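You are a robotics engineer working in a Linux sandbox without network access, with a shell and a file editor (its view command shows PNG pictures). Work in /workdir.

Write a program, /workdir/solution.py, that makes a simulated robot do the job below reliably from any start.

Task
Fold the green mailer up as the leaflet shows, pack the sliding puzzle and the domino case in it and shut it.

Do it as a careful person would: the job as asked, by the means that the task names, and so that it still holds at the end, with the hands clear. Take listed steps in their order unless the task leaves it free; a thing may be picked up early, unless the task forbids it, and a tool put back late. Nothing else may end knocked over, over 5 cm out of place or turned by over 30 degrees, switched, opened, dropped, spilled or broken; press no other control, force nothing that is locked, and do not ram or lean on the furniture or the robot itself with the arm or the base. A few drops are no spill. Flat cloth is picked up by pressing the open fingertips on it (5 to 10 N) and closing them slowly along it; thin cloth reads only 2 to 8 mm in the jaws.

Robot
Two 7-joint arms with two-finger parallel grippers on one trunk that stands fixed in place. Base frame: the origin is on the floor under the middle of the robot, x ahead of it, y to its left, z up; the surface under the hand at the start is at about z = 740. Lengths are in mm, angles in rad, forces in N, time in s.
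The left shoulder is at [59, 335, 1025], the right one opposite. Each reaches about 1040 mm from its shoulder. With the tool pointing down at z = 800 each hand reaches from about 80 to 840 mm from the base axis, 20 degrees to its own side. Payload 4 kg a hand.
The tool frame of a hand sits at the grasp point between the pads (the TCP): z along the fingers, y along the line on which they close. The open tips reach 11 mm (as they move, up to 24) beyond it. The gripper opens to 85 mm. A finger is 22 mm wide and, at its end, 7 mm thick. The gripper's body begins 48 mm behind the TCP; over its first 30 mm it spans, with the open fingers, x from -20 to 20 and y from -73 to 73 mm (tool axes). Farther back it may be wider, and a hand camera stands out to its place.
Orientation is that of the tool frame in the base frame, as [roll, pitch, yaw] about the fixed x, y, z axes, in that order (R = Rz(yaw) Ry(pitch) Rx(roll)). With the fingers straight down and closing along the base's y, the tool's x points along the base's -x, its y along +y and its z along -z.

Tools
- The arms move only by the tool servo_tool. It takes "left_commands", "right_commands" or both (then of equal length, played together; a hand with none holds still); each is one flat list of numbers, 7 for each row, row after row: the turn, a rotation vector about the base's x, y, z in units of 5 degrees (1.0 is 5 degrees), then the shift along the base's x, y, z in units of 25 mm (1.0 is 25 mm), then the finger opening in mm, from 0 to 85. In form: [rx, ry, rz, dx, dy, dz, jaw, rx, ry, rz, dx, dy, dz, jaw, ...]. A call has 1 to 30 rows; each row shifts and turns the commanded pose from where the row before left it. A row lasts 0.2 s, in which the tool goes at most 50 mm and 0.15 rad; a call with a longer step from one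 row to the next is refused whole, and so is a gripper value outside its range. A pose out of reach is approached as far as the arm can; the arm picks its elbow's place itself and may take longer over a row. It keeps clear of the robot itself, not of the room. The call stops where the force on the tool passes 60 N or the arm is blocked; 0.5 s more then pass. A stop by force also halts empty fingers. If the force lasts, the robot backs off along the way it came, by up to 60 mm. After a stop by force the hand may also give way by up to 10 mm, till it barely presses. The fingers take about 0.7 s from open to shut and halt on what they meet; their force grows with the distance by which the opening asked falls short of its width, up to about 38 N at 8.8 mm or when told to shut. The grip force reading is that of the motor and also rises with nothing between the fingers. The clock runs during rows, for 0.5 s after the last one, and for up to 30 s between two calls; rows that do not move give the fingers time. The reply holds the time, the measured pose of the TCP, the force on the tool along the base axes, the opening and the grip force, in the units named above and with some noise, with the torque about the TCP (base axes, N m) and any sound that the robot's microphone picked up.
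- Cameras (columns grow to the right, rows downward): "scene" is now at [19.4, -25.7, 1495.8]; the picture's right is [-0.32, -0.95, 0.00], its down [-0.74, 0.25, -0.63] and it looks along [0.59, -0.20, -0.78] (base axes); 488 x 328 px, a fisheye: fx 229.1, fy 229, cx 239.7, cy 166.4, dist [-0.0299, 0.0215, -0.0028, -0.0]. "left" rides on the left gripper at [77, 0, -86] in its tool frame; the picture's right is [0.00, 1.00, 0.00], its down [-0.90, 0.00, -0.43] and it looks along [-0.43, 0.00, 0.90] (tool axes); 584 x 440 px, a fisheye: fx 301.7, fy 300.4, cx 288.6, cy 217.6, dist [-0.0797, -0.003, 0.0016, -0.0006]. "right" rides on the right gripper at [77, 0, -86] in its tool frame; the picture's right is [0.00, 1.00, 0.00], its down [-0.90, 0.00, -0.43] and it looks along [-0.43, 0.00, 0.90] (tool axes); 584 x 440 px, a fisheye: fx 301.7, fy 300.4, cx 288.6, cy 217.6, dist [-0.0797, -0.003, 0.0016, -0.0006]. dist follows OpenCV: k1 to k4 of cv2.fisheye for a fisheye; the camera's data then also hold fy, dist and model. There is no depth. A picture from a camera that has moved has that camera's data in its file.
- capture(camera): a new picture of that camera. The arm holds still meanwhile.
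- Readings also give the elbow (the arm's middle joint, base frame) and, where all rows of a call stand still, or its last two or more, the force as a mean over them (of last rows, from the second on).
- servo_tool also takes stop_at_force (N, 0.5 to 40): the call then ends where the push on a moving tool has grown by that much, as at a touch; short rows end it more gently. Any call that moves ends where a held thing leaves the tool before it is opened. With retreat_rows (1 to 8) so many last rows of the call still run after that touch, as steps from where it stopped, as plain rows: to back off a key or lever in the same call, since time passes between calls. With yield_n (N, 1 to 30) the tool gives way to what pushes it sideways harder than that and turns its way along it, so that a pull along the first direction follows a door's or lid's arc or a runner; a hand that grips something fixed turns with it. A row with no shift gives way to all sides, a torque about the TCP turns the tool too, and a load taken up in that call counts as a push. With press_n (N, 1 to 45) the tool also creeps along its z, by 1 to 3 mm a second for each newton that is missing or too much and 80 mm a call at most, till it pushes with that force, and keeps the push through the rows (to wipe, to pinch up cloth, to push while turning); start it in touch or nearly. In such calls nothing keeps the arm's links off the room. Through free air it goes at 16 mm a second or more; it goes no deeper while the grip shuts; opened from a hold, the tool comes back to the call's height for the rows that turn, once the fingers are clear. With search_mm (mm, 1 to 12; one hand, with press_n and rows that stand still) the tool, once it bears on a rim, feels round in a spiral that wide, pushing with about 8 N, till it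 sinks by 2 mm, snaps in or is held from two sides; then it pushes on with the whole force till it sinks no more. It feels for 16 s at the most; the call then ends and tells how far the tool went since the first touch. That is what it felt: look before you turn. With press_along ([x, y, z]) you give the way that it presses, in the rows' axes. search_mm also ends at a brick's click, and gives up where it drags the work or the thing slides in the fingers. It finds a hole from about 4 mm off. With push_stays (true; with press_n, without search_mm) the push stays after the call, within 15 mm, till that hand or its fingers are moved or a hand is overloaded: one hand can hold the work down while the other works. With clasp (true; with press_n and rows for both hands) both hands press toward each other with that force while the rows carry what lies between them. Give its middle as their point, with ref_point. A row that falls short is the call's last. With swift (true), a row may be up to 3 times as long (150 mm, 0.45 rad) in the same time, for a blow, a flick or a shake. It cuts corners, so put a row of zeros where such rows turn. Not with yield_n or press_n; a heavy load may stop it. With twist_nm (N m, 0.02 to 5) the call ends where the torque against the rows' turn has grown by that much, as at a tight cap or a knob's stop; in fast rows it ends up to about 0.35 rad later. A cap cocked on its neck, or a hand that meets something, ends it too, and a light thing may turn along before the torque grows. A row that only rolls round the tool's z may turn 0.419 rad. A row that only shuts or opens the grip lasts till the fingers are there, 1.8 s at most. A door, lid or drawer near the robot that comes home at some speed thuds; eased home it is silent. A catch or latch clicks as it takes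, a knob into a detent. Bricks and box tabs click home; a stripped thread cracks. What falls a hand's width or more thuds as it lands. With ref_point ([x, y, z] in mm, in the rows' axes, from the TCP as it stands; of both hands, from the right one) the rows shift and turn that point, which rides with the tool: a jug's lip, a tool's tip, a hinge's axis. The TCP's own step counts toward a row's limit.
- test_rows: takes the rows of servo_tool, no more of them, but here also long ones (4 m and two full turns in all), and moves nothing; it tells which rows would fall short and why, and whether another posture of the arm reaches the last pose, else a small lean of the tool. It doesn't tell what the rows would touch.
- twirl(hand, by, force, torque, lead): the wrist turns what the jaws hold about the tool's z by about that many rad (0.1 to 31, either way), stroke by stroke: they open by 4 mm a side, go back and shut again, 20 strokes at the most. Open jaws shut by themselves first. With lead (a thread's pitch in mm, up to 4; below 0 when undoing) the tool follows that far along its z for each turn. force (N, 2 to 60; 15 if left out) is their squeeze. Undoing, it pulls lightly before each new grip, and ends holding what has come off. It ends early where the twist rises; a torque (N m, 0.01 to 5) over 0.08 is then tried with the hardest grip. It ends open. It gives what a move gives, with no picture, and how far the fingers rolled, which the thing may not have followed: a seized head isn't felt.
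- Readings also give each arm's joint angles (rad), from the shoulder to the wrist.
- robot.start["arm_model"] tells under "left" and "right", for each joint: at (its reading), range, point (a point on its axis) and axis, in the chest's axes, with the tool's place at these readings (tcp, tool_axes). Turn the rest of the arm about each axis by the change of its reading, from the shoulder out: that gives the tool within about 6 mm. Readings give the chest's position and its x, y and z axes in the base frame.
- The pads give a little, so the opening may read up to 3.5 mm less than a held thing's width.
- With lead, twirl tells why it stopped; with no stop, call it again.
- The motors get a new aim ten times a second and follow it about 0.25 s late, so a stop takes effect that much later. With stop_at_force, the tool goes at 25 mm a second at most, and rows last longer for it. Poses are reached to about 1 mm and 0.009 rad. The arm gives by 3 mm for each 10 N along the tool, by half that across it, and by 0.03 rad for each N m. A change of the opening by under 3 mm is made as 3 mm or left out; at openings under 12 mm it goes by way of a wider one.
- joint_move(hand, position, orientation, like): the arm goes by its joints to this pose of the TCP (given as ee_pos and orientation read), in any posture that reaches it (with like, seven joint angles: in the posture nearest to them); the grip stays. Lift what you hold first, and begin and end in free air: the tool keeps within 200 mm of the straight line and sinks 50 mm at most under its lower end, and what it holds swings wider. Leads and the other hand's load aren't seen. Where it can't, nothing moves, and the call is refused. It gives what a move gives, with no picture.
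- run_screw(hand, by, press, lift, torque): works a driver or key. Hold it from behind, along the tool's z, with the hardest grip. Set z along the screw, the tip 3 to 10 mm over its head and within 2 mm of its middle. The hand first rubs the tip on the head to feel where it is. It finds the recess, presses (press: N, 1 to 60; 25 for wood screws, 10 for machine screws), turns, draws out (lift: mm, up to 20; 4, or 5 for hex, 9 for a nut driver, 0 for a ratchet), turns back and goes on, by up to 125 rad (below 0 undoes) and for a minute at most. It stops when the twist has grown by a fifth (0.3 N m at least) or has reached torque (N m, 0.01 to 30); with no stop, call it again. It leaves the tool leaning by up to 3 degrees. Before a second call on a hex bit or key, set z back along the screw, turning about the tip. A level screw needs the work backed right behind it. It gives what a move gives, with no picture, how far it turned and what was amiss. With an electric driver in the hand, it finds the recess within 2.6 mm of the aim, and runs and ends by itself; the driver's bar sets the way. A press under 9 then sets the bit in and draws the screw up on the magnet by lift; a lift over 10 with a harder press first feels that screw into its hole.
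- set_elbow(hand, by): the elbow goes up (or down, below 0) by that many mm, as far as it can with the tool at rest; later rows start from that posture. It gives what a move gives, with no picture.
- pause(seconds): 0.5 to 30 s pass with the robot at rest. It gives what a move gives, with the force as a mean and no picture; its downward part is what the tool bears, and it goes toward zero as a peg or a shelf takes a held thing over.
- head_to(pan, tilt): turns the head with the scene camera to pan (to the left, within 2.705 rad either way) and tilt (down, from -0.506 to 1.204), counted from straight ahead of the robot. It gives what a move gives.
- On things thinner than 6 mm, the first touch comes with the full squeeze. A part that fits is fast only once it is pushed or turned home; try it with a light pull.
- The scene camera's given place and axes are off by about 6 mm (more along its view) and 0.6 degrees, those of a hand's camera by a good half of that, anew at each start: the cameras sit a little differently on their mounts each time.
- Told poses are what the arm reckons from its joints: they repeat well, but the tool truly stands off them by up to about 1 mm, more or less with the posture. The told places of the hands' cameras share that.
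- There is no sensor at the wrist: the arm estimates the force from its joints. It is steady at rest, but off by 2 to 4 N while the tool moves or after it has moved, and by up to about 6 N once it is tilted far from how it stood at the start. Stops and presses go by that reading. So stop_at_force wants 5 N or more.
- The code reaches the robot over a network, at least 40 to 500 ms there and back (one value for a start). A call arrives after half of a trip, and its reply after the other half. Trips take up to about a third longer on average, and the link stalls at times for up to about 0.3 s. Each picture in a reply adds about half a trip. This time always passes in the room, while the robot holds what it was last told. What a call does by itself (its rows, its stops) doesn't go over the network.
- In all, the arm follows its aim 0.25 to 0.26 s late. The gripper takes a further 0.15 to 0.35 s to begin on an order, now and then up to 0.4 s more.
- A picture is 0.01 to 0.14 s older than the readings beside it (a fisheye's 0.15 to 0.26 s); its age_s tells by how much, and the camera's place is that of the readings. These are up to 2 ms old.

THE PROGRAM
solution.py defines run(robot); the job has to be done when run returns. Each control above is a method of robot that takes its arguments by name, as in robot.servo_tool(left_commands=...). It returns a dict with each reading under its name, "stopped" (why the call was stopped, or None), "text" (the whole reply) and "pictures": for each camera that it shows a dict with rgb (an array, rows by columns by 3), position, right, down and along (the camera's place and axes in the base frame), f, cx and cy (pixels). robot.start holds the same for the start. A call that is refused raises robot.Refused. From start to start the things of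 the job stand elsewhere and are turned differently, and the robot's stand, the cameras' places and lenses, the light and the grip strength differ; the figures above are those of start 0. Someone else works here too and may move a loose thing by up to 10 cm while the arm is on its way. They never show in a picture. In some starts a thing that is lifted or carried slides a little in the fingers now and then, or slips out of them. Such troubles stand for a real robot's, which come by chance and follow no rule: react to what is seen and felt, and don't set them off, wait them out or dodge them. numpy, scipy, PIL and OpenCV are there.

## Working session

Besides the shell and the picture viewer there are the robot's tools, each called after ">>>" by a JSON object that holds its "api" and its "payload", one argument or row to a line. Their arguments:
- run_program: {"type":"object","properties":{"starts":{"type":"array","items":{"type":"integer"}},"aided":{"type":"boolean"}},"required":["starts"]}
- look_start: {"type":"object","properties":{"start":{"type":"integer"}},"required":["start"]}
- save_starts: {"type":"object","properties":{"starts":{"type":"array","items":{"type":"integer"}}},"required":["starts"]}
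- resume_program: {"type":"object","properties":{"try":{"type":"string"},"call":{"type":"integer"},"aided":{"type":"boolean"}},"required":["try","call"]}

Start 0 reads:
t: 0.0
left_ee_pos: [500.3, 210.3, 1017.2]
left_orientation: [3.14, -0.002, -3.141]
left_ft_force: [0.0, 0.0, 0.0]
left_wrist_torque: [0.0, 0.0, 0.0]
left_opening: 85.2
left_finger_force: 0.1
left_joint angles: [-0.183, 0.468, -0.696, 1.461, 0.302, 1.323, 2.608]
left_elbow: [241.2, 371.0, 1402.0]
right_ee_pos: [495.1, -224.4, 1009.7]
right_orientation: [-3.142, 0.002, -3.141]
right_ft_force: [0.0, 0.0, 0.0]
right_wrist_torque: [0.0, 0.0, 0.0]
right_opening: 85.2
right_finger_force: 0.1
right_joint angles: [-0.422, 0.59, -1.105, 1.506, 0.532, 1.372, 2.424]
right_elbow: [265.9, -431.8, 1378.0]
chest position: [-0.1, 0.2, 1025.0]
chest axes: [[1.0, 0.0004, 0.0], [-0.0004, 1.0, 0.0], [0.0, 0.0, 1.0]]
head pan, tilt: [-0.328, 0.892]
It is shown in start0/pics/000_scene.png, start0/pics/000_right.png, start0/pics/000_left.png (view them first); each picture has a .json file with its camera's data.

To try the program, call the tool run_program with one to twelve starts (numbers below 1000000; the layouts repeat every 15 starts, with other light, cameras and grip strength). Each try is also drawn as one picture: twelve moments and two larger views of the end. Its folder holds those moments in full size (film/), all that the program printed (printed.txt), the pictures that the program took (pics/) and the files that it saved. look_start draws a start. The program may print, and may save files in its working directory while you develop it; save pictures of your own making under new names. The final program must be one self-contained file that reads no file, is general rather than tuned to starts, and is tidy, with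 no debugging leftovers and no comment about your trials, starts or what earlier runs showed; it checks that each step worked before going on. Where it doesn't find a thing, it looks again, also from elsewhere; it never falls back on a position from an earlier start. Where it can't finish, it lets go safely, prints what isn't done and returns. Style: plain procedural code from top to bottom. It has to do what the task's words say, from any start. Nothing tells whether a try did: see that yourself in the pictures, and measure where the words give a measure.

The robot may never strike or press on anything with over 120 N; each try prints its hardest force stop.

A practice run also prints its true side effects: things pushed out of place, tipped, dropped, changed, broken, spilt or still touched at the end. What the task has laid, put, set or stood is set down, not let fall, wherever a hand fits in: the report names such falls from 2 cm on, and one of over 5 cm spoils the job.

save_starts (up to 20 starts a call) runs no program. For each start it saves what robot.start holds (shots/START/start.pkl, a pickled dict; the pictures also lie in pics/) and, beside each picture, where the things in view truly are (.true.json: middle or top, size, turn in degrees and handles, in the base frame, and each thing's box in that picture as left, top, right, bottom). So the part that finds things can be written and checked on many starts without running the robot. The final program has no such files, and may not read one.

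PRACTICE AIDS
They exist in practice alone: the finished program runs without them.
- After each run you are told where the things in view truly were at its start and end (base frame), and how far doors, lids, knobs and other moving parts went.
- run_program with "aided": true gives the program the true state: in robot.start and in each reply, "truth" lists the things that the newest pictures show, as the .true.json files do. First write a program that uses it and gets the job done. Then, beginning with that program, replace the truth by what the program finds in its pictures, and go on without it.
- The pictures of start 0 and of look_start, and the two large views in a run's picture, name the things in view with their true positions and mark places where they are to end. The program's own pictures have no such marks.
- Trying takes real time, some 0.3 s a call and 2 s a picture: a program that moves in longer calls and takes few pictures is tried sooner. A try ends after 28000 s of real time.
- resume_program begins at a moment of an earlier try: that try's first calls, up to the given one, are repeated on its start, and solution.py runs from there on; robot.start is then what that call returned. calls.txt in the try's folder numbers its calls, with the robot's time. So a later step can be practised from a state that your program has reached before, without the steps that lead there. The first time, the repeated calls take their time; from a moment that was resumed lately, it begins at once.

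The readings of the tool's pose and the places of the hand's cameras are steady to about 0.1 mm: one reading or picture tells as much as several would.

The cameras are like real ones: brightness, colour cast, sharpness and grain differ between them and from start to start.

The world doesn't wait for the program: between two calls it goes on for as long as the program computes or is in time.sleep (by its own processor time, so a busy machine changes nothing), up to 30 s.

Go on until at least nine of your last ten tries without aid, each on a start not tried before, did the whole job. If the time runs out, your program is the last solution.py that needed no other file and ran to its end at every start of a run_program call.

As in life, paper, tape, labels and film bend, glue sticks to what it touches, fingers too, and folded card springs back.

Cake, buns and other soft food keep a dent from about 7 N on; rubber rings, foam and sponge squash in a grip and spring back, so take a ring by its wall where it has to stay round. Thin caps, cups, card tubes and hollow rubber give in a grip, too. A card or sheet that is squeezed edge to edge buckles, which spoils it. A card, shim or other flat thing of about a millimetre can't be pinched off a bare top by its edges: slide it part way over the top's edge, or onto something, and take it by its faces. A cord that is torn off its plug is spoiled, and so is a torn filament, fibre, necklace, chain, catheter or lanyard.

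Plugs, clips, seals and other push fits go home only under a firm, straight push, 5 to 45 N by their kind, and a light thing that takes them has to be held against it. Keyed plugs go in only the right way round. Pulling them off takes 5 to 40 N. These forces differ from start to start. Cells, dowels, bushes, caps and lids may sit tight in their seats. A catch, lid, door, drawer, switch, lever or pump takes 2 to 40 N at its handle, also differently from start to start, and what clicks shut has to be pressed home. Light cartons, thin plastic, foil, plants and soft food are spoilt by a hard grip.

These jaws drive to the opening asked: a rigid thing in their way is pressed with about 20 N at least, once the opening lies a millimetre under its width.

```bash
cd /workdir && ls -laR . | head -50 && for f in start0/pics/*.json; do echo $f; cat $f; echo; done; nproc; free -g; python3 -c "import cv2, numpy, scipy; print(cv2.__version__, numpy.__version__, scipy.__version__)"; python3 --version
```

```text
.:
total 16
drwxr-xr-x  4 agent agent 4096 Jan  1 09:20 .
drwxr-xr-x 22 root  root  4096 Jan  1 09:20 ..
drwxr-xr-x  2 agent agent 4096 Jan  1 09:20 pics
drwxr-xr-x  3 agent agent 4096 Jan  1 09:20 start0

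./pics:
total 8
drwxr-xr-x 2 agent agent 4096 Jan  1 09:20 .
drwxr-xr-x 4 agent agent 4096 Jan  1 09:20 ..

./start0:
total 12
drwxr-xr-x 3 agent agent 4096 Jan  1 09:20 .
drwxr-xr-x 4 agent agent 4096 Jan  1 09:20 ..
drwxr-xr-x 2 agent agent 4096 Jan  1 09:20 pics

./start0/pics:
total 1016
drwxr-xr-x 2 agent agent   4096 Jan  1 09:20 .
drwxr-xr-x 3 agent agent   4096 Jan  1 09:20 ..
-rw-r--r-- 1 agent agent    268 Jan  1  1970 000_left.json
-rw-r--r-- 1 agent agent 344132 Jan  1  1970 000_left.png
-rw-r--r-- 1 agent agent    270 Jan  1  1970 000_right.json
-rw-r--r-- 1 agent agent 412116 Jan  1  1970 000_right.png
-rw-r--r-- 1 agent agent    270 Jan  1  1970 000_scene.json
-rw-r--r-- 1 agent agent 255270 Jan  1  1970 000_scene.png
start0/pics/000_left.json
{"position": [424.0, 210.1, 1103.6], "right": [-0.0014, 1.0, 0.0009], "down": [0.903, 0.0009, 0.4297], "along": [0.4297, 0.0014, -0.903], "f": 301.7, "cx": 288.6, "cy": 217.6, "fy": 300.4, "dist": [-0.0797, -0.003, 0.0016, -0.0006], "model": "fisheye", "age_s": 0.163}
start0/pics/000_right.json
{"position": [417.8, -223.7, 1096.1], "right": [-0.001, 1.0, 0.0004], "down": [0.9016, 0.0007, 0.4325], "along": [0.4325, 0.0008, -0.9016], "f": 301.7, "cx": 288.6, "cy": 217.6, "fy": 300.4, "dist": [-0.0797, -0.003, 0.0016, -0.0006], "model": "fisheye", "age_s": 0.207}
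start0/pics/000_scene.json
{"position": [19.4, -25.7, 1495.8], "right": [-0.3219, -0.9468, 0.0], "down": [-0.7371, 0.2506, -0.6275], "along": [0.5941, -0.202, -0.7786], "f": 229.1, "cx": 239.7, "cy": 166.4, "fy": 229.0, "dist": [-0.0299, 0.0215, -0.0028, -0.0], "model": "fisheye", "age_s": 0.206}
2
               total        used        free      shared  buff/cache   available
Mem:               3           0           3           0           0           3
Swap:              0           0           0
4.12.0 2.3.5 1.16.1
Python 3.13.15
```

View /workdir/start0/pics/000_scene.png

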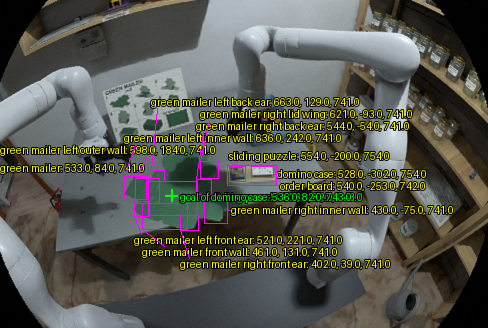

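View /workdir/start0/pics/000_right.png

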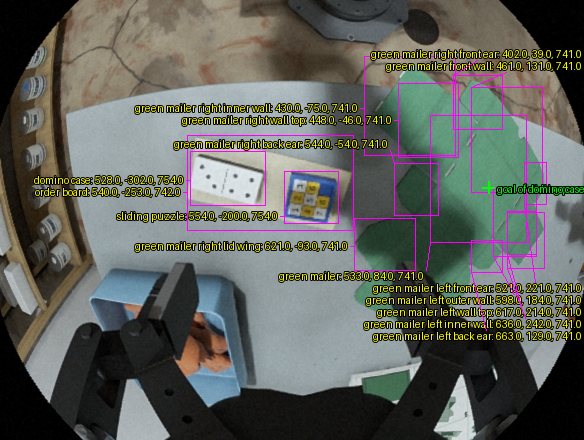

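View /workdir/start0/pics/000_left.png

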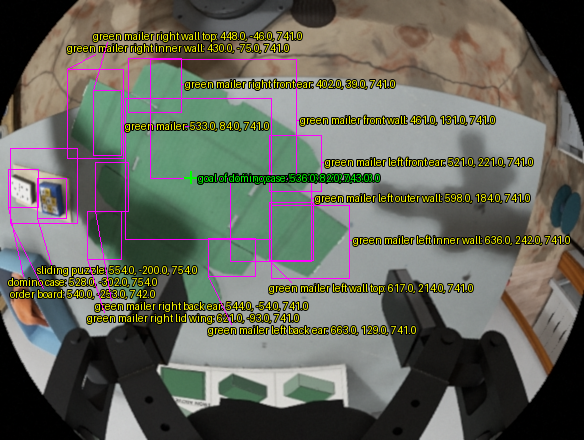

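>>> {"api": "save_starts", "payload": {
  "starts": [0,1,2,3,4,5,6,7,8,9,10,11,12,13,14]
}}

```text
shots/0: start.pkl, pics/000_scene.true.json, pics/000_right.true.json, pics/000_left.true.json
shots/1: start.pkl, pics/000_scene.true.json, pics/000_right.true.json, pics/000_left.true.json
shots/2: start.pkl, pics/000_scene.true.json, pics/000_right.true.json, pics/000_left.true.json
shots/3: start.pkl, pics/000_scene.true.json, pics/000_right.true.json, pics/000_left.true.json
shots/4: start.pkl, pics/000_scene.true.json, pics/000_right.true.json, pics/000_left.true.json
shots/5: start.pkl, pics/000_scene.true.json, pics/000_right.true.json, pics/000_left.true.json
shots/6: start.pkl, pics/000_scene.true.json, pics/000_right.true.json, pics/000_left.true.json
shots/7: start.pkl, pics/000_scene.true.json, pics/000_right.true.json, pics/000_left.true.json
shots/8: start.pkl, pics/000_scene.true.json, pics/000_right.true.json, pics/000_left.true.json
shots/9: start.pkl, pics/000_scene.true.json, pics/000_right.true.json, pics/000_left.true.json
shots/10: start.pkl, pics/000_scene.true.json, pics/000_right.true.json, pics/000_left.true.json
shots/11: start.pkl, pics/000_scene.true.json, pics/000_right.true.json, pics/000_left.true.json
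shots/12: start.pkl, pics/000_scene.true.json, pics/000_right.true.json, pics/000_left.true.json
shots/13: start.pkl, pics/000_scene.true.json, pics/000_right.true.json, pics/000_left.true.json
shots/14: start.pkl, pics/000_scene.true.json, pics/000_right.true.json, pics/000_left.true.json
```

```bash
cd /workdir && ls -la shots/0 shots/0/pics && cat shots/0/pics/000_scene.true.json | python3 -m json.tool --compact | head -c 8000; echo; python3 -c "
import pickle
d=pickle.load(open('shots/0/start.pkl','rb'))
for k,v in d.items():
    if k=='pictures':
        for c,p in v.items(): print(c,{a:(b if a!='rgb' else b.shape) for a,b in p.items()})
    else: print(k,v)
"
```

```text
shots/0:
total 1992
drwxr-xr-x  3 agent agent    4096 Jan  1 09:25 .
drwxr-xr-x 17 agent agent    4096 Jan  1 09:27 ..
drwxr-xr-x  2 agent agent    4096 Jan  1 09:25 pics
-rw-r--r--  1 agent agent 2026979 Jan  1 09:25 start.pkl

shots/0/pics:
total 980
drwxr-xr-x 2 agent agent   4096 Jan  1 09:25 .
drwxr-xr-x 3 agent agent   4096 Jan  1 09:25 ..
-rw-r--r-- 1 agent agent    268 Jan  1  1970 000_left.json
-rw-r--r-- 1 agent agent 318671 Jan  1  1970 000_left.png
-rw-r--r-- 1 agent agent   3459 Jan  1  1970 000_left.true.json
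-rw-r--r-- 1 agent agent    270 Jan  1  1970 000_right.json
-rw-r--r-- 1 agent agent 405607 Jan  1  1970 000_right.png
-rw-r--r-- 1 agent agent   3471 Jan  1  1970 000_right.true.json
-rw-r--r-- 1 agent agent    270 Jan  1  1970 000_scene.json
-rw-r--r-- 1 agent agent 239676 Jan  1  1970 000_scene.png
-rw-r--r-- 1 agent agent   3417 Jan  1  1970 000_scene.true.json
{"time_s":0.0,"things":[{"name":"green mailer","centre":[533.0,84.0,741.0],"size":[176.0,109.0,3.0],"yaw":-123.0,"tilt":0,"foot_top_z":[740.0,743.0],"box":[148,181,197,215]},{"name":"sliding puzzle","centre":[554.0,-200.0,754.0],"size":[56.0,56.0,18.0],"yaw":170.0,"tilt":0,"foot_top_z":[745.0,762.0],"box":[229,166,245,181]},{"name":"green mailer inside","top":[536.0,82.0,743.0],"size":[132.0,82.0],"yaw":-123.0},{"name":"domino case","centre":[528.0,-302.0,754.0],"size":[42.0,84.0,18.0],"yaw":163.0,"tilt":0,"foot_top_z":[745.0,763.0],"box":[251,166,273,177]},{"name":"order board","centre":[540.0,-253.0,742.0],"size":[85.0,200.0,5.0],"yaw":166.0,"tilt":0,"foot_top_z":[740.0,745.0],"box":[227,165,276,185]},{"name":"green mailer left front ear","centre":[521.0,221.0,741.0],"handles":[[535.0,235.0,741.0]],"moves":"turns","axis":[0.84,-0.55,0.0],"pivot":[507.0,202.0,741.0],"now":-0.0,"shut_open":[90.0,0.0],"box":[134,201,149,216]},{"name":"green mailer front wall","centre":[461.0,131.0,741.0],"moves":"turns","axis":[0.55,0.84,0.0],"pivot":[487.0,114.0,741.0],"now":0.0,"shut_open":[90.0,0.0],"box":[142,203,187,229]},{"name":"green mailer left outer wall","centre":[598.0,184.0,741.0],"moves":"turns","axis":[0.84,-0.55,0.0],"pivot":[581.0,158.0,741.0],"now":-0.0,"shut_open":[90.0,0.0],"box":[135,178,159,203]},{"name":"green mailer left wall top","centre":[617.0,214.0,741.0],"moves":"turns","axis":[0.84,-0.55,0.0],"pivot":[615.0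,211.0,741.0],"now":0.0,"shut_open":[90.0,0.0]},{"name":"green mailer left inner wall","centre":[636.0,242.0,741.0],"handles":[[649.0,262.0,741.0]],"moves":"turns","axis":[0.84,-0.55,0.0],"pivot":[619.0,216.0,741.0],"now":0.0,"shut_open":[90.0,0.0],"box":[124,176,146,199]},{"name":"green mailer right inner wall","centre":[430.0,-75.0,741.0],"handles":[[417.0,-94.0,741.0]],"moves":"turns","axis":[-0.84,0.55,0.0],"pivot":[447.0,-49.0,741.0],"now":0.0,"shut_open":[90.0,0.0],"box":[204,196,227,223]},{"name":"green mailer right back ear","centre":[544.0,-54.0,741.0],"handles":[[531.0,-67.0,741.0]],"moves":"turns","axis":[-0.84,0.55,0.0],"pivot":[559.0,-35.0,741.0],"now":0.0,"shut_open":[90.0,0.0],"box":[196,179,211,194]},{"name":"green mailer right lid wing","centre":[621.0,-93.0,741.0],"handles":[[618.0,-118.0,741.0]],"moves":"turns","axis":[-0.84,0.55,0.0],"pivot":[632.0,-73.0,741.0],"now":0.0,"shut_open":[90.0,0.0],"box":[200,161,218,178]},{"name":"green mailer right wall top","centre":[448.0,-46.0,741.0],"moves":"turns","axis":[-0.84,0.55,0.0],"pivot":[450.0,-43.0,741.0],"now":0.0,"shut_open":[90.0,0.0]},{"name":"green mailer left back ear","centre":[663.0,129.0,741.0],"handles":[[670.0,146.0,741.0]],"moves":"turns","axis":[0.84,-0.55,0.0],"pivot":[652.0,108.0,741.0],"now":0.0,"shut_open":[90.0,0.0],"box":[151,170,164,181]},{"name":"green mailer right front ear","centre":[402.0,39.0,741.0],"handles":[[396.0,21.0,741.0]],"moves":"turns","axis":[-0.84,0.55,0.0],"pivot":[414.0,60.0,741.0],"now":-0.0,"shut_open":[90.0,0.0],"box":[180,215,198,230]}]}

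stopped None
text t: 0.0
left_ee_pos: [500.3, 210.3, 1017.2]
left_orientation: [3.14, -0.002, -3.141]
left_ft_force: [0.0, 0.0, 0.0]
left_wrist_torque: [0.0, 0.0, 0.0]
left_opening: 85.2
left_finger_force: 0.1
left_joint angles: [-0.183, 0.468, -0.696, 1.461, 0.302, 1.323, 2.608]
left_elbow: [241.2, 371.0, 1402.0]
right_ee_pos: [495.1, -224.4, 1009.7]
right_orientation: [-3.142, 0.002, -3.141]
right_ft_force: [0.0, 0.0, 0.0]
right_wrist_torque: [0.0, 0.0, 0.0]
right_opening: 85.2
right_finger_force: 0.1
right_joint angles: [-0.422, 0.59, -1.105, 1.506, 0.532, 1.372, 2.424]
right_elbow: [265.9, -431.8, 1378.0]
chest position: [-0.1, 0.2, 1025.0]
chest axes: [[1.0, 0.0004, 0.0], [-0.0004, 1.0, 0.0], [0.0, 0.0, 1.0]]
head pan, tilt: [-0.328, 0.892]
t 0.0
left_ee_pos [500.3, 210.3, 1017.2]
left_orientation [3.14, -0.002, -3.141]
left_ft_force [0.0, 0.0, 0.0]
left_wrist_torque [0.0, 0.0, 0.0]
left_opening 85.2
left_finger_force 0.1
left_joint angles [-0.183, 0.468, -0.696, 1.461, 0.302, 1.323, 2.608]
left_elbow [241.2, 371.0, 1402.0]
right_ee_pos [495.1, -224.4, 1009.7]
right_orientation [-3.142, 0.002, -3.141]
right_ft_force [0.0, 0.0, 0.0]
right_wrist_torque [0.0, 0.0, 0.0]
right_opening 85.2
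right_finger_force 0.1
right_joint angles [-0.422, 0.59, -1.105, 1.506, 0.532, 1.372, 2.424]
right_elbow [265.9, -431.8, 1378.0]
chest position [-0.1, 0.2, 1025.0]
chest axes [[1.0, 0.0004, 0.0], [-0.0004, 1.0, 0.0], [0.0, 0.0, 1.0]]
head pan, tilt [-0.328, 0.892]
scene {'position': array([  19.4,  -25.7, 1495.8]), 'right': array([-0.3219, -0.9468,  0.    ]), 'down': array([-0.7371,  0.2506, -0.6275]), 'along': array([ 0.5941, -0.202 , -0.7786]), 'f': 229.1, 'cx': 239.7, 'cy': 166.4, 'fy': 229.0, 'dist': array([-0.0299,  0.0215, -0.0028, -0.    ]), 'model': 'fisheye', 'age_s': 0.206, 'rgb': (328, 488, 3)}
right {'position': array([ 417.8, -223.7, 1096.1]), 'right': array([-1.e-03,  1.e+00,  4.e-04]), 'down': array([9.016e-01, 7.000e-04, 4.325e-01]), 'along': array([ 4.325e-01,  8.000e-04, -9.016e-01]), 'f': 301.7, 'cx': 288.6, 'cy': 217.6, 'fy': 300.4, 'dist': array([-0.0797, -0.003 ,  0.0016, -0.0006]), 'model': 'fisheye', 'age_s': 0.207, 'rgb': (440, 584, 3)}
left {'position': array([ 424. ,  210.1, 1103.6]), 'right': array([-1.4e-03,  1.0e+00,  9.0e-04]), 'down': array([9.030e-01, 9.000e-04, 4.297e-01]), 'along': array([ 0.4297,  0.0014, -0.903 ]), 'f': 301.7, 'cx': 288.6, 'cy': 217.6, 'fy': 300.4, 'dist': array([-0.0797, -0.003 ,  0.0016, -0.0006]), 'model': 'fisheye', 'age_s': 0.163, 'rgb': (440, 584, 3)}
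arm_model {'left': {'at': [-0.18343, 0.46722, -0.69569, 1.46136, 0.30247, 1.32383, 2.60752], 'range': [[-3.05433, 3.05433], [-2.19911, 2.19911], [-3.05433, 3.05433], [0.03491, 2.53073], [-3.05433, 3.05433], [-2.04204, 2.04204], [-3.05433, 3.05433]], 'point': [[60.0, 330.0, -128.4], [59.0, 335.3, 0.0], [151.0, 358.8, 187.8], [241.5, 370.7, 377.5], [412.7, 262.4, 328.0], [501.0, 210.0, 302.0], [500.7, 210.0, 134.5]], 'axis': [[0.0, 0.0, -1.0], [-0.1825, 0.9832, 0.0], [0.4429, 0.0822, 0.8928], [0.4226, 0.8591, -0.2887], [0.8344, -0.4932, -0.2462], [0.5088, 0.8609, 0.0], [-0.0014, 0.0009, -1.0]], 'slides': [False, False, False, False, False, False, False], 'tcp': [500.5, 210.1, -7.5], 'tool_axes': [[-1.0, -0.0003, 0.0014], [-0.0003, 1.0, 0.0009], [-0.0014, 0.0009, -1.0]]}, 'right': {'at': [-0.42289, 0.5901, -1.10392, 1.50552, 0.53215, 1.37235, 2.42409], 'range': [[-3.05433, 3.05433], [-2.19911, 2.19911], [-3.05433, 3.05433], [0.03491, 2.53073], [-3.05433, 3.05433], [-2.04204, 2.04204], [-3.05433, 3.05433]], 'point': [[60.0, -330.0, -128.4], [57.8, -334.9, 0.0], [161.9, -388.8, 174.8], [265.6, -432.2, 352.8], [416.5, -293.3, 315.2], [494.6, -224.9, 294.4], [494.8, -224.7, 127.0]], 'axis': [[0.0, 0.0, 1.0], [0.4103, 0.9119, 0.0], [-0.5074, 0.2283, -0.8309], [-0.4919, 0.7149, 0.4969], [-0.7391, -0.6446, 0.1957], [-0.6574, 0.7535, -0.0008], [-0.0016, -0.0003, 1.0]], 'slides': [False, False, False, False, False, False, False], 'tcp': [495.0, -224.7, -15.1], 'tool_axes': [[-1.0, 0.0001, -0.0016], [0.0001, 1.0, 0.0003], [0.0016, 0.0003, -1.0]]}}
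```

```bash
cd /workdir && mkdir -p v && python3 -c "
import cv2, numpy as np
for cam in ['scene','left','right']:
    ims=[cv2.imread(f'shots/{s}/pics/000_{cam}.png') for s in range(15)]
    ims.append(np.zeros_like(ims[0]))
    rows=[np.hstack(ims[i*4:i*4+4]) for i in range(4)]
    cv2.imwrite(f'v/all_{cam}.png',np.vstack(rows))
im=cv2.imread('shots/0/pics/000_scene.png')
cv2.imwrite('v/s0.png',cv2.resize(im[50:250,80:300],None,fx=5,fy=5,interpolation=cv2.INTER_CUBIC))
im=cv2.imread('shots/0/pics/000_left.png')
cv2.imwrite('v/l0.png',cv2.resize(im,None,fx=2.5,fy=2.5,interpolation=cv2.INTER_CUBIC))
"
```

```text
(no output)
```

View /workdir/v/all_scene.png

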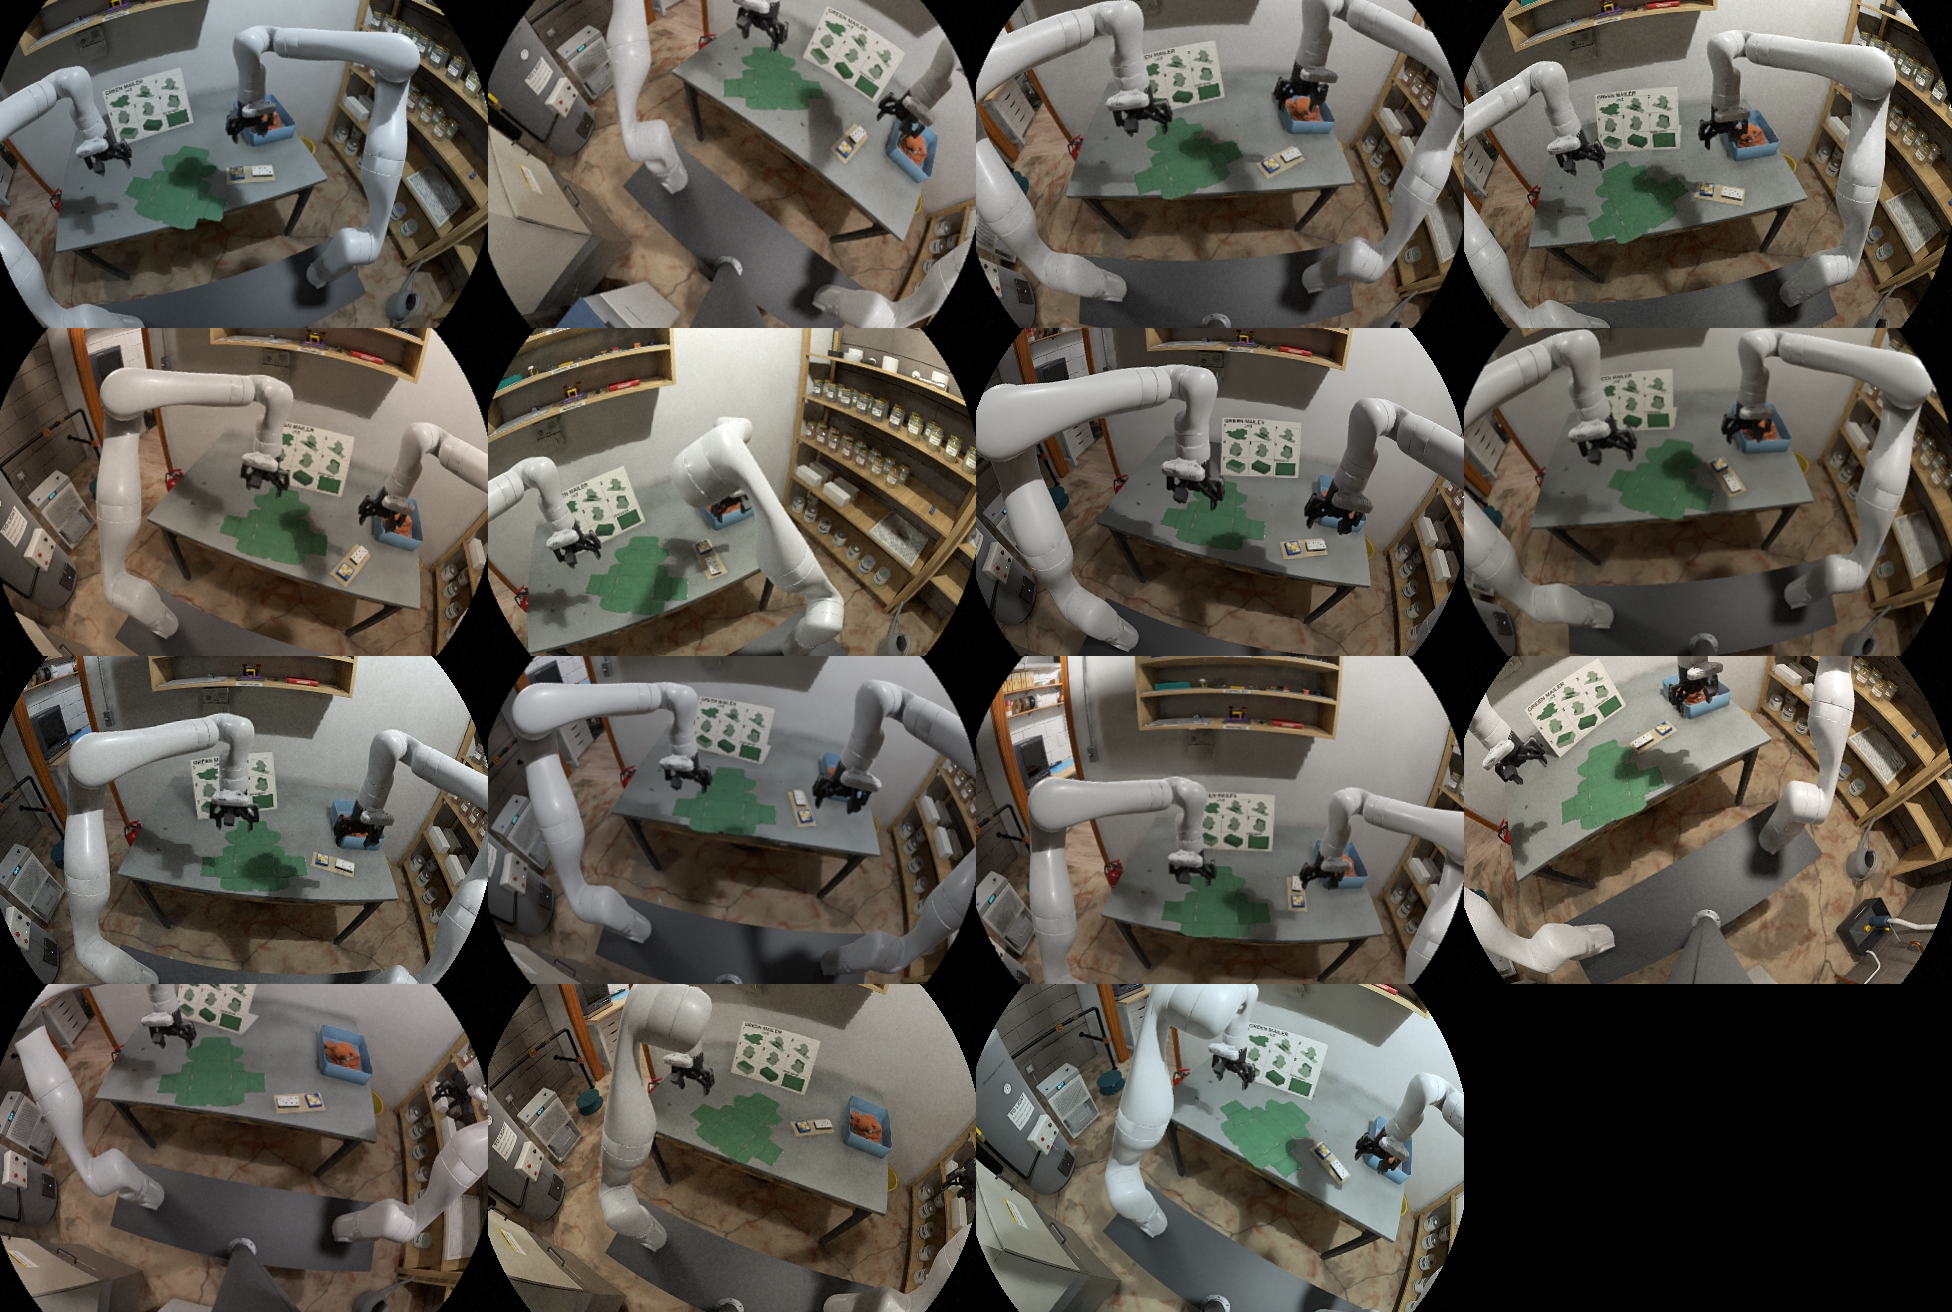

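View /workdir/v/l0.png

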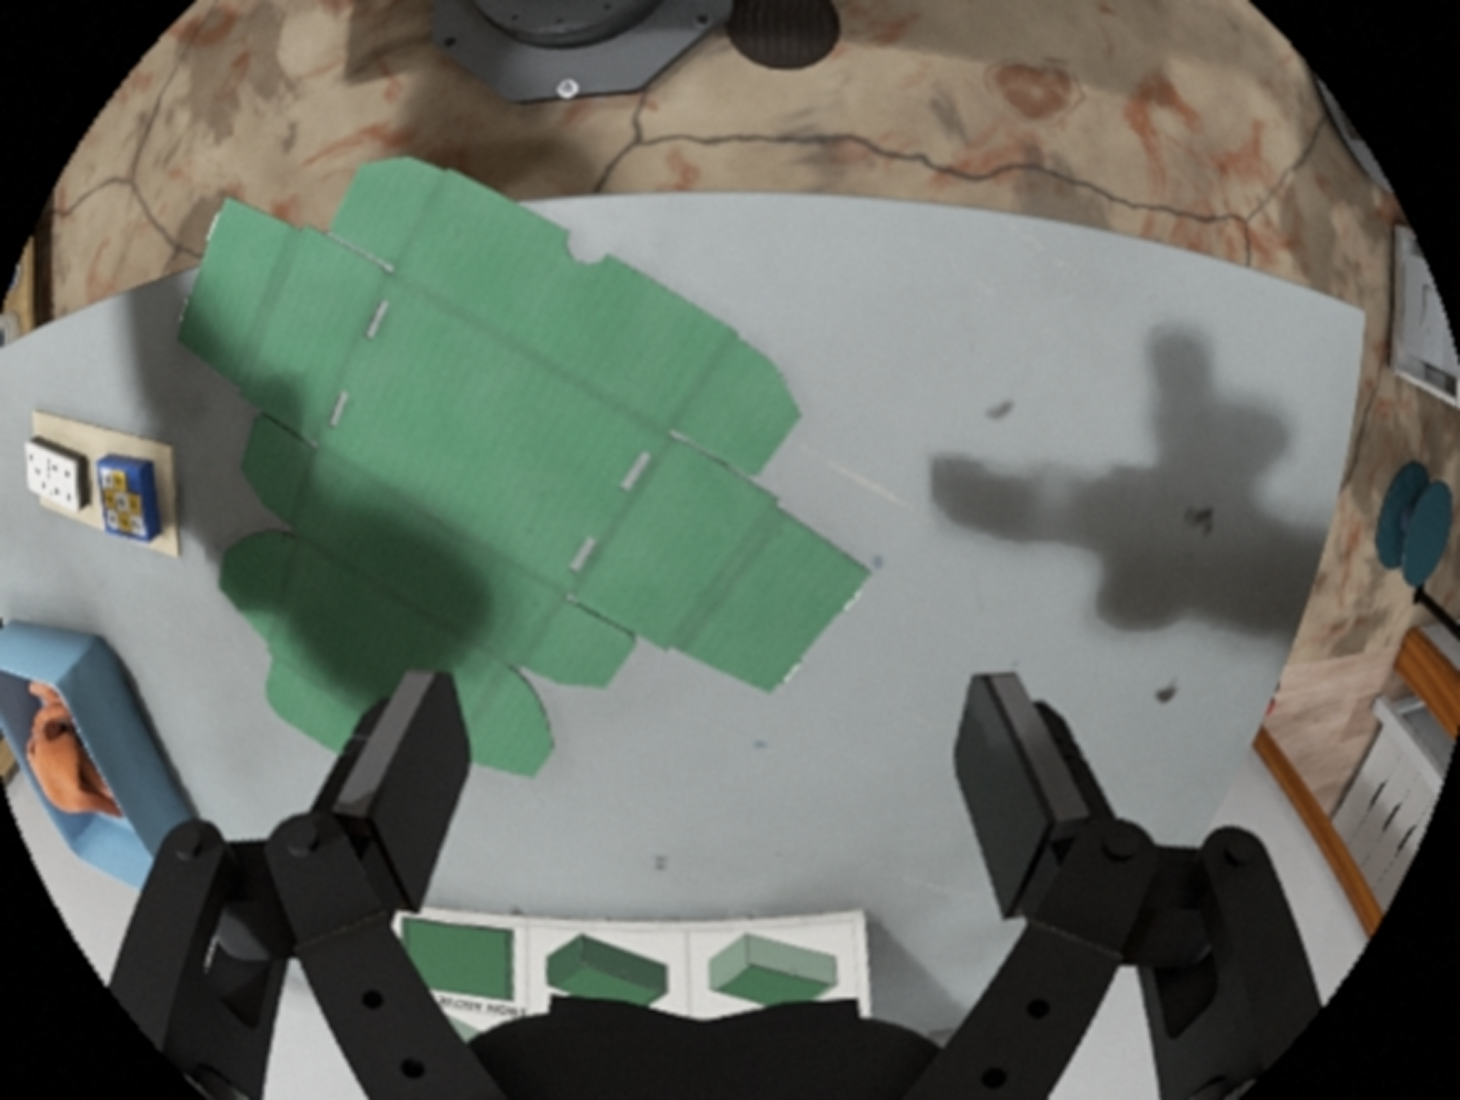

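```bash
cd /workdir && cat > tr.py <<'E'
import json,sys,numpy as np,pickle
def truth(s):
    T={}
    for c in ['scene','left','right']:
        for t in json.load(open(f'shots/{s}/pics/000_{c}.true.json'))['things']:
            T[t['name']]=t
    return T
if __name__=='__main__':
  for s in range(15):
    T=truth(s)
    d=pickle.load(open(f'shots/{s}/start.pkl','rb'))
    print(s,[(k[:6],T[k]['centre'],T[k]['size'],T[k]['yaw']) for k in ['green mailer','sliding puzzle','domino case'] if k in T], T['green mailer inside']['size'],d['chest position'])
  names=set()
  for s in range(15): names|=set(truth(s))
  print(names)
  for s in [0,1,2]:
    T=truth(s); m=T['green mailer']; a=np.radians(m['yaw']); R=np.array([[np.cos(a),-np.sin(a)],[np.sin(a),np.cos(a)]]); c=np.array(m['centre'][:2])
    for k,t in T.items():
        if 'pivot' in t:
            f=lambda p: np.round(R.T@(np.array(p[:2])-c),1)
            print(s,k,'piv',f(t['pivot']),t['pivot'][2],'cen',f(t['centre']),'h',[f(h) for h in t.get('handles',[])],'ax',np.round(R.T@np.array(t['axis'][:2]),2),t['shut_open'])
E
python3 tr.py
```

```text
0 [('green ', [533.0, 84.0, 741.0], [176.0, 109.0, 3.0], -123.0), ('slidin', [554.0, -200.0, 754.0], [56.0, 56.0, 18.0], 170.0), ('domino', [528.0, -302.0, 754.0], [42.0, 84.0, 18.0], 163.0)] [132.0, 82.0] [-0.1, 0.2, 1025.0]
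1 [('green ', [618.0, 292.0, 741.0], [176.0, 109.0, 3.0], -48.0), ('slidin', [552.0, -87.0, 754.0], [56.0, 56.0, 18.0], -97.0), ('domino', [655.0, -106.0, 754.0], [42.0, 84.0, 18.0], -104.0)] [132.0, 82.0] [0.1, -0.0, 1024.8]
2 [('green ', [534.0, 79.0, 741.0], [176.0, 109.0, 3.0], -69.0), ('slidin', [510.0, -245.0, 754.0], [56.0, 56.0, 18.0], -151.0), ('domino', [554.0, -340.0, 754.0], [42.0, 84.0, 18.0], -158.0)] [132.0, 82.0] [-0.2, -0.2, 1024.9]
3 [('green ', [529.0, 142.0, 741.0], [176.0, 109.0, 3.0], -67.0), ('slidin', [551.0, -152.0, 754.0], [56.0, 56.0, 18.0], 159.0), ('domino', [505.0, -247.0, 754.0], [42.0, 84.0, 18.0], 152.0)] [132.0, 82.0] [-0.2, 0.1, 1024.8]
4 [('green ', [556.0, 120.0, 741.0], [176.0, 109.0, 3.0], -83.0), ('slidin', [480.0, -189.0, 754.0], [56.0, 56.0, 18.0], -114.0), ('domino', [573.0, -239.0, 754.0], [42.0, 84.0, 18.0], -121.0)] [132.0, 82.0] [0.0, 0.1, 1024.7]
5 [('green ', [559.0, 70.0, 741.0], [176.0, 109.0, 3.0], -116.0), ('slidin', [611.0, -271.0, 754.0], [56.0, 56.0, 18.0], 89.0), ('domino', [506.0, -262.0, 754.0], [42.0, 84.0, 18.0], 82.0)] [132.0, 82.0] [0.1, -0.1, 1024.8]
6 [('green ', [618.0, 194.0, 741.0], [176.0, 109.0, 3.0], -84.0), ('slidin', [571.0, -150.0, 754.0], [56.0, 56.0, 18.0], -158.0), ('domino', [604.0, -250.0, 754.0], [42.0, 84.0, 18.0], -165.0)] [132.0, 82.0] [-0.1, -0.2, 1024.7]
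7 [('green ', [541.0, 113.0, 741.0], [176.0, 109.0, 3.0], -112.0), ('slidin', [622.0, -147.0, 754.0], [56.0, 56.0, 18.0], 113.0), ('domino', [523.0, -182.0, 754.0], [42.0, 84.0, 18.0], 106.0)] [132.0, 82.0] [0.1, -0.1, 1024.6]
8 [('green ', [595.0, 27.0, 741.0], [176.0, 109.0, 3.0], -83.0), ('slidin', [648.0, -266.0, 754.0], [56.0, 56.0, 18.0], 168.0), ('domino', [620.0, -367.0, 754.0], [42.0, 84.0, 18.0], 161.0)] [132.0, 82.0] [-0.0, -0.2, 1024.8]
9 [('green ', [612.0, 146.0, 741.0], [176.0, 109.0, 3.0], -85.0), ('slidin', [639.0, -201.0, 754.0], [56.0, 56.0, 18.0], -71.0), ('domino', [740.0, -174.0, 754.0], [42.0, 84.0, 18.0], -78.0)] [132.0, 82.0] [-0.1, -0.0, 1024.8]
10 [('green ', [570.0, 78.0, 741.0], [176.0, 109.0, 3.0], -84.0), ('slidin', [645.0, -267.0, 754.0], [56.0, 56.0, 18.0], -89.0), ('domino', [749.0, -273.0, 754.0], [42.0, 84.0, 18.0], -96.0)] [132.0, 82.0] [0.0, 0.1, 1024.8]
11 [('green ', [519.0, 85.0, 741.0], [176.0, 109.0, 3.0], -102.0), ('slidin', [687.0, -239.0, 754.0], [56.0, 56.0, 18.0], 12.0), ('domino', [672.0, -135.0, 754.0], [42.0, 84.0, 18.0], 5.0)] [132.0, 82.0] [-0.0, 0.0, 1024.7]
12 [('green ', [545.0, 236.0, 741.0], [176.0, 109.0, 3.0], -81.0), ('slidin', [526.0, -179.0, 754.0], [56.0, 56.0, 18.0], 21.0), ('domino', [495.0, -79.0, 754.0], [42.0, 84.0, 18.0], 14.0)] [132.0, 82.0] [-0.1, 0.0, 1024.7]
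13 [('green ', [593.0, 260.0, 741.0], [176.0, 109.0, 3.0], -105.0), ('slidin', [735.0, -13.0, 754.0], [56.0, 56.0, 18.0], -144.0), ('domino', [790.0, -102.0, 754.0], [42.0, 84.0, 18.0], -151.0)] [132.0, 82.0] [0.2, 0.1, 1024.7]
14 [('green ', [592.0, 217.0, 741.0], [176.0, 109.0, 3.0], -112.0), ('slidin', [663.0, -59.0, 754.0], [56.0, 56.0, 18.0], 158.0), ('domino', [617.0, -153.0, 754.0], [42.0, 84.0, 18.0], 151.0)] [132.0, 82.0] [-0.0, 0.0, 1024.8]
{'green mailer left back ear', 'green mailer', 'green mailer right outer wall', 'green mailer left outer wall', 'green mailer right inner wall', 'green mailer left lid wing', 'green mailer back wall', 'order board', 'orange t-shirt', 'green mailer inside', 'green mailer front wall', 'green mailer left inner wall', 'green mailer right lid wing', 'green mailer right back ear', 'green mailer lid', 'domino case', 'sliding puzzle', 'green mailer left front ear', 'green mailer right wall top', 'green mailer right front ear', 'green mailer left wall top'}
0 green mailer left front ear piv [-84.8 -86.1] 741.0 cen [-108.4  -84.7] h [array([-127.7,  -80.6])] ax [0. 1.] [90.0, 0.0]
0 green mailer front wall piv [ -0.1 -54.9] 741.0 cen [ -0.2 -86. ] h [] ax [-1.  0.] [90.0, 0.0]
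0 green mailer left outer wall piv [-88.2  -0. ] 741.0 cen [-119.3    0. ] h [] ax [0. 1.] [90.0, 0.0]
0 green mailer left wall top piv [-151.2   -0.4] 741.0 cen [-154.8   -0.4] h [] ax [0. 1.] [90.0, 0.0]
0 green mailer left inner wall piv [-157.5    0.2] 741.0 cen [-188.6    0.3] h [array([-212.5,    0.3])] ax [0. 1.] [90.0, 0.0]
0 green mailer right inner wall piv [158.4   0.3] 741.0 cen [189.4   0.2] h [array([212.5,  -0.3])] ax [-0. -1.] [90.0, 0.0]
0 green mailer right back ear piv [85.6 86.6] 741.0 cen [109.7  84.4] h [array([127.7,  80.6])] ax [-0. -1.] [90.0, 0.0]
0 green mailer right lid wing piv [ 77.8 168.5] 741.0 cen [100.5 170.2] h [array([123.1, 181.3])] ax [-0. -1.] [90.0, 0.0]
0 green mailer right wall top piv [151.7  -0.4] 741.0 cen [155.3  -0.5] h [] ax [-0. -1.] [90.0, 0.0]
0 green mailer left back ear piv [-84.9  86.7] 741.0 cen [-108.5   84.5] h [array([-126.6,   81.1])] ax [0. 1.] [90.0, 0.0]
0 green mailer right front ear piv [ 84.9 -86.7] 741.0 cen [109.1 -85.4] h [array([127.5, -80.6])] ax [-0. -1.] [90.0, 0.0]
1 green mailer left front ear piv [-85.4 -85.9] 741.0 cen [-108.9  -83.6] h [array([-127.5,  -80.3])] ax [-0.  1.] [90.0, 0.0]
1 green mailer left outer wall piv [-88.5   0.3] 741.0 cen [-120.4    0.8] h [] ax [-0.  1.] [90.0, 0.0]
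1 green mailer left wall top piv [-151.6    0.6] 741.0 cen [-155.1    1.1] h [] ax [-0.  1.] [90.0, 0.0]
1 green mailer front wall piv [ -0.  -53.8] 741.0 cen [  0.2 -85. ] h [] ax [-1. -0.] [90.0, 0.0]
1 green mailer left inner wall piv [-157.9    0.9] 741.0 cen [-189.1    0.7] h [array([-2.124e+02,  2.000e-01])] ax [-0.  1.] [90.0, 0.0]
1 green mailer left back ear piv [-85.3  87.6] 741.0 cen [-108.6   85.7] h [array([-127.5,   81.1])] ax [-0.  1.] [90.0, 0.0]
1 green mailer right front ear piv [ 85.2 -86.2] 741.0 cen [108.5 -84.2] h [array([127.4, -79.7])] ax [ 0. -1.] [90.0, 0.0]
1 green mailer back wall piv [-0.1 55.2] 741.0 cen [ 0.4 87.1] h [] ax [1. 0.] [90.0, 0.0]
1 green mailer right outer wall piv [87.8  0.4] 741.0 cen [120.3   0.6] h [] ax [ 0. -1.] [90.0, 0.0]
1 green mailer left lid wing piv [-76.1 169.5] 741.0 cen [-100.3  171.1] h [array([-122.8,  181.9])] ax [-0.  1.] [90.0, 0.0]
2 green mailer left front ear piv [-84.6 -86.4] 741.0 cen [-109.5  -84.4] h [array([-127.4,  -80.7])] ax [-0.  1.] [90.0, 0.0]
2 green mailer left outer wall piv [-88.   -0.5] 741.0 cen [-120.   -0.] h [] ax [-0.  1.] [90.0, 0.0]
2 green mailer left wall top piv [-1.51e+02  1.00e-01] 741.0 cen [-155.1    0.6] h [] ax [-0.  1.] [90.0, 0.0]
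2 green mailer left inner wall piv [-158.2    0.8] 741.0 cen [-189.3    0.9] h [array([-212.1,    0. ])] ax [-0.  1.] [90.0, 0.0]
2 green mailer front wall piv [  0.4 -54.8] 741.0 cen [  0.3 -85.8] h [] ax [-1. -0.] [90.0, 0.0]
2 green mailer left back ear piv [-84.4  87. ] 741.0 cen [-108.9   84.6] h [array([-127.4,   81. ])] ax [-0.  1.] [90.0, 0.0]
2 green mailer back wall piv [ 0.5 54.4] 741.0 cen [ 0.7 85.4] h [] ax [1. 0.] [90.0, 0.0]
2 green mailer right front ear piv [ 84.4 -87. ] 741.0 cen [108.9 -84.6] h [array([127.4, -81. ])] ax [ 0. -1.] [90.0, 0.0]
2 green mailer right inner wall piv [158.2  -0.8] 741.0 cen [189.3  -0.9] h [array([212.7,  -1.3])] ax [ 0. -1.] [90.0, 0.0]
2 green mailer right outer wall piv [88.6 -0.8] 741.0 cen [120.   0.] h [] ax [ 0. -1.] [90.0, 0.0]
2 green mailer left lid wing piv [-76.6 168.7] 741.0 cen [-99.3 171. ] h [array([-122. ,  181.8])] ax [-0.  1.] [90.0, 0.0]
```

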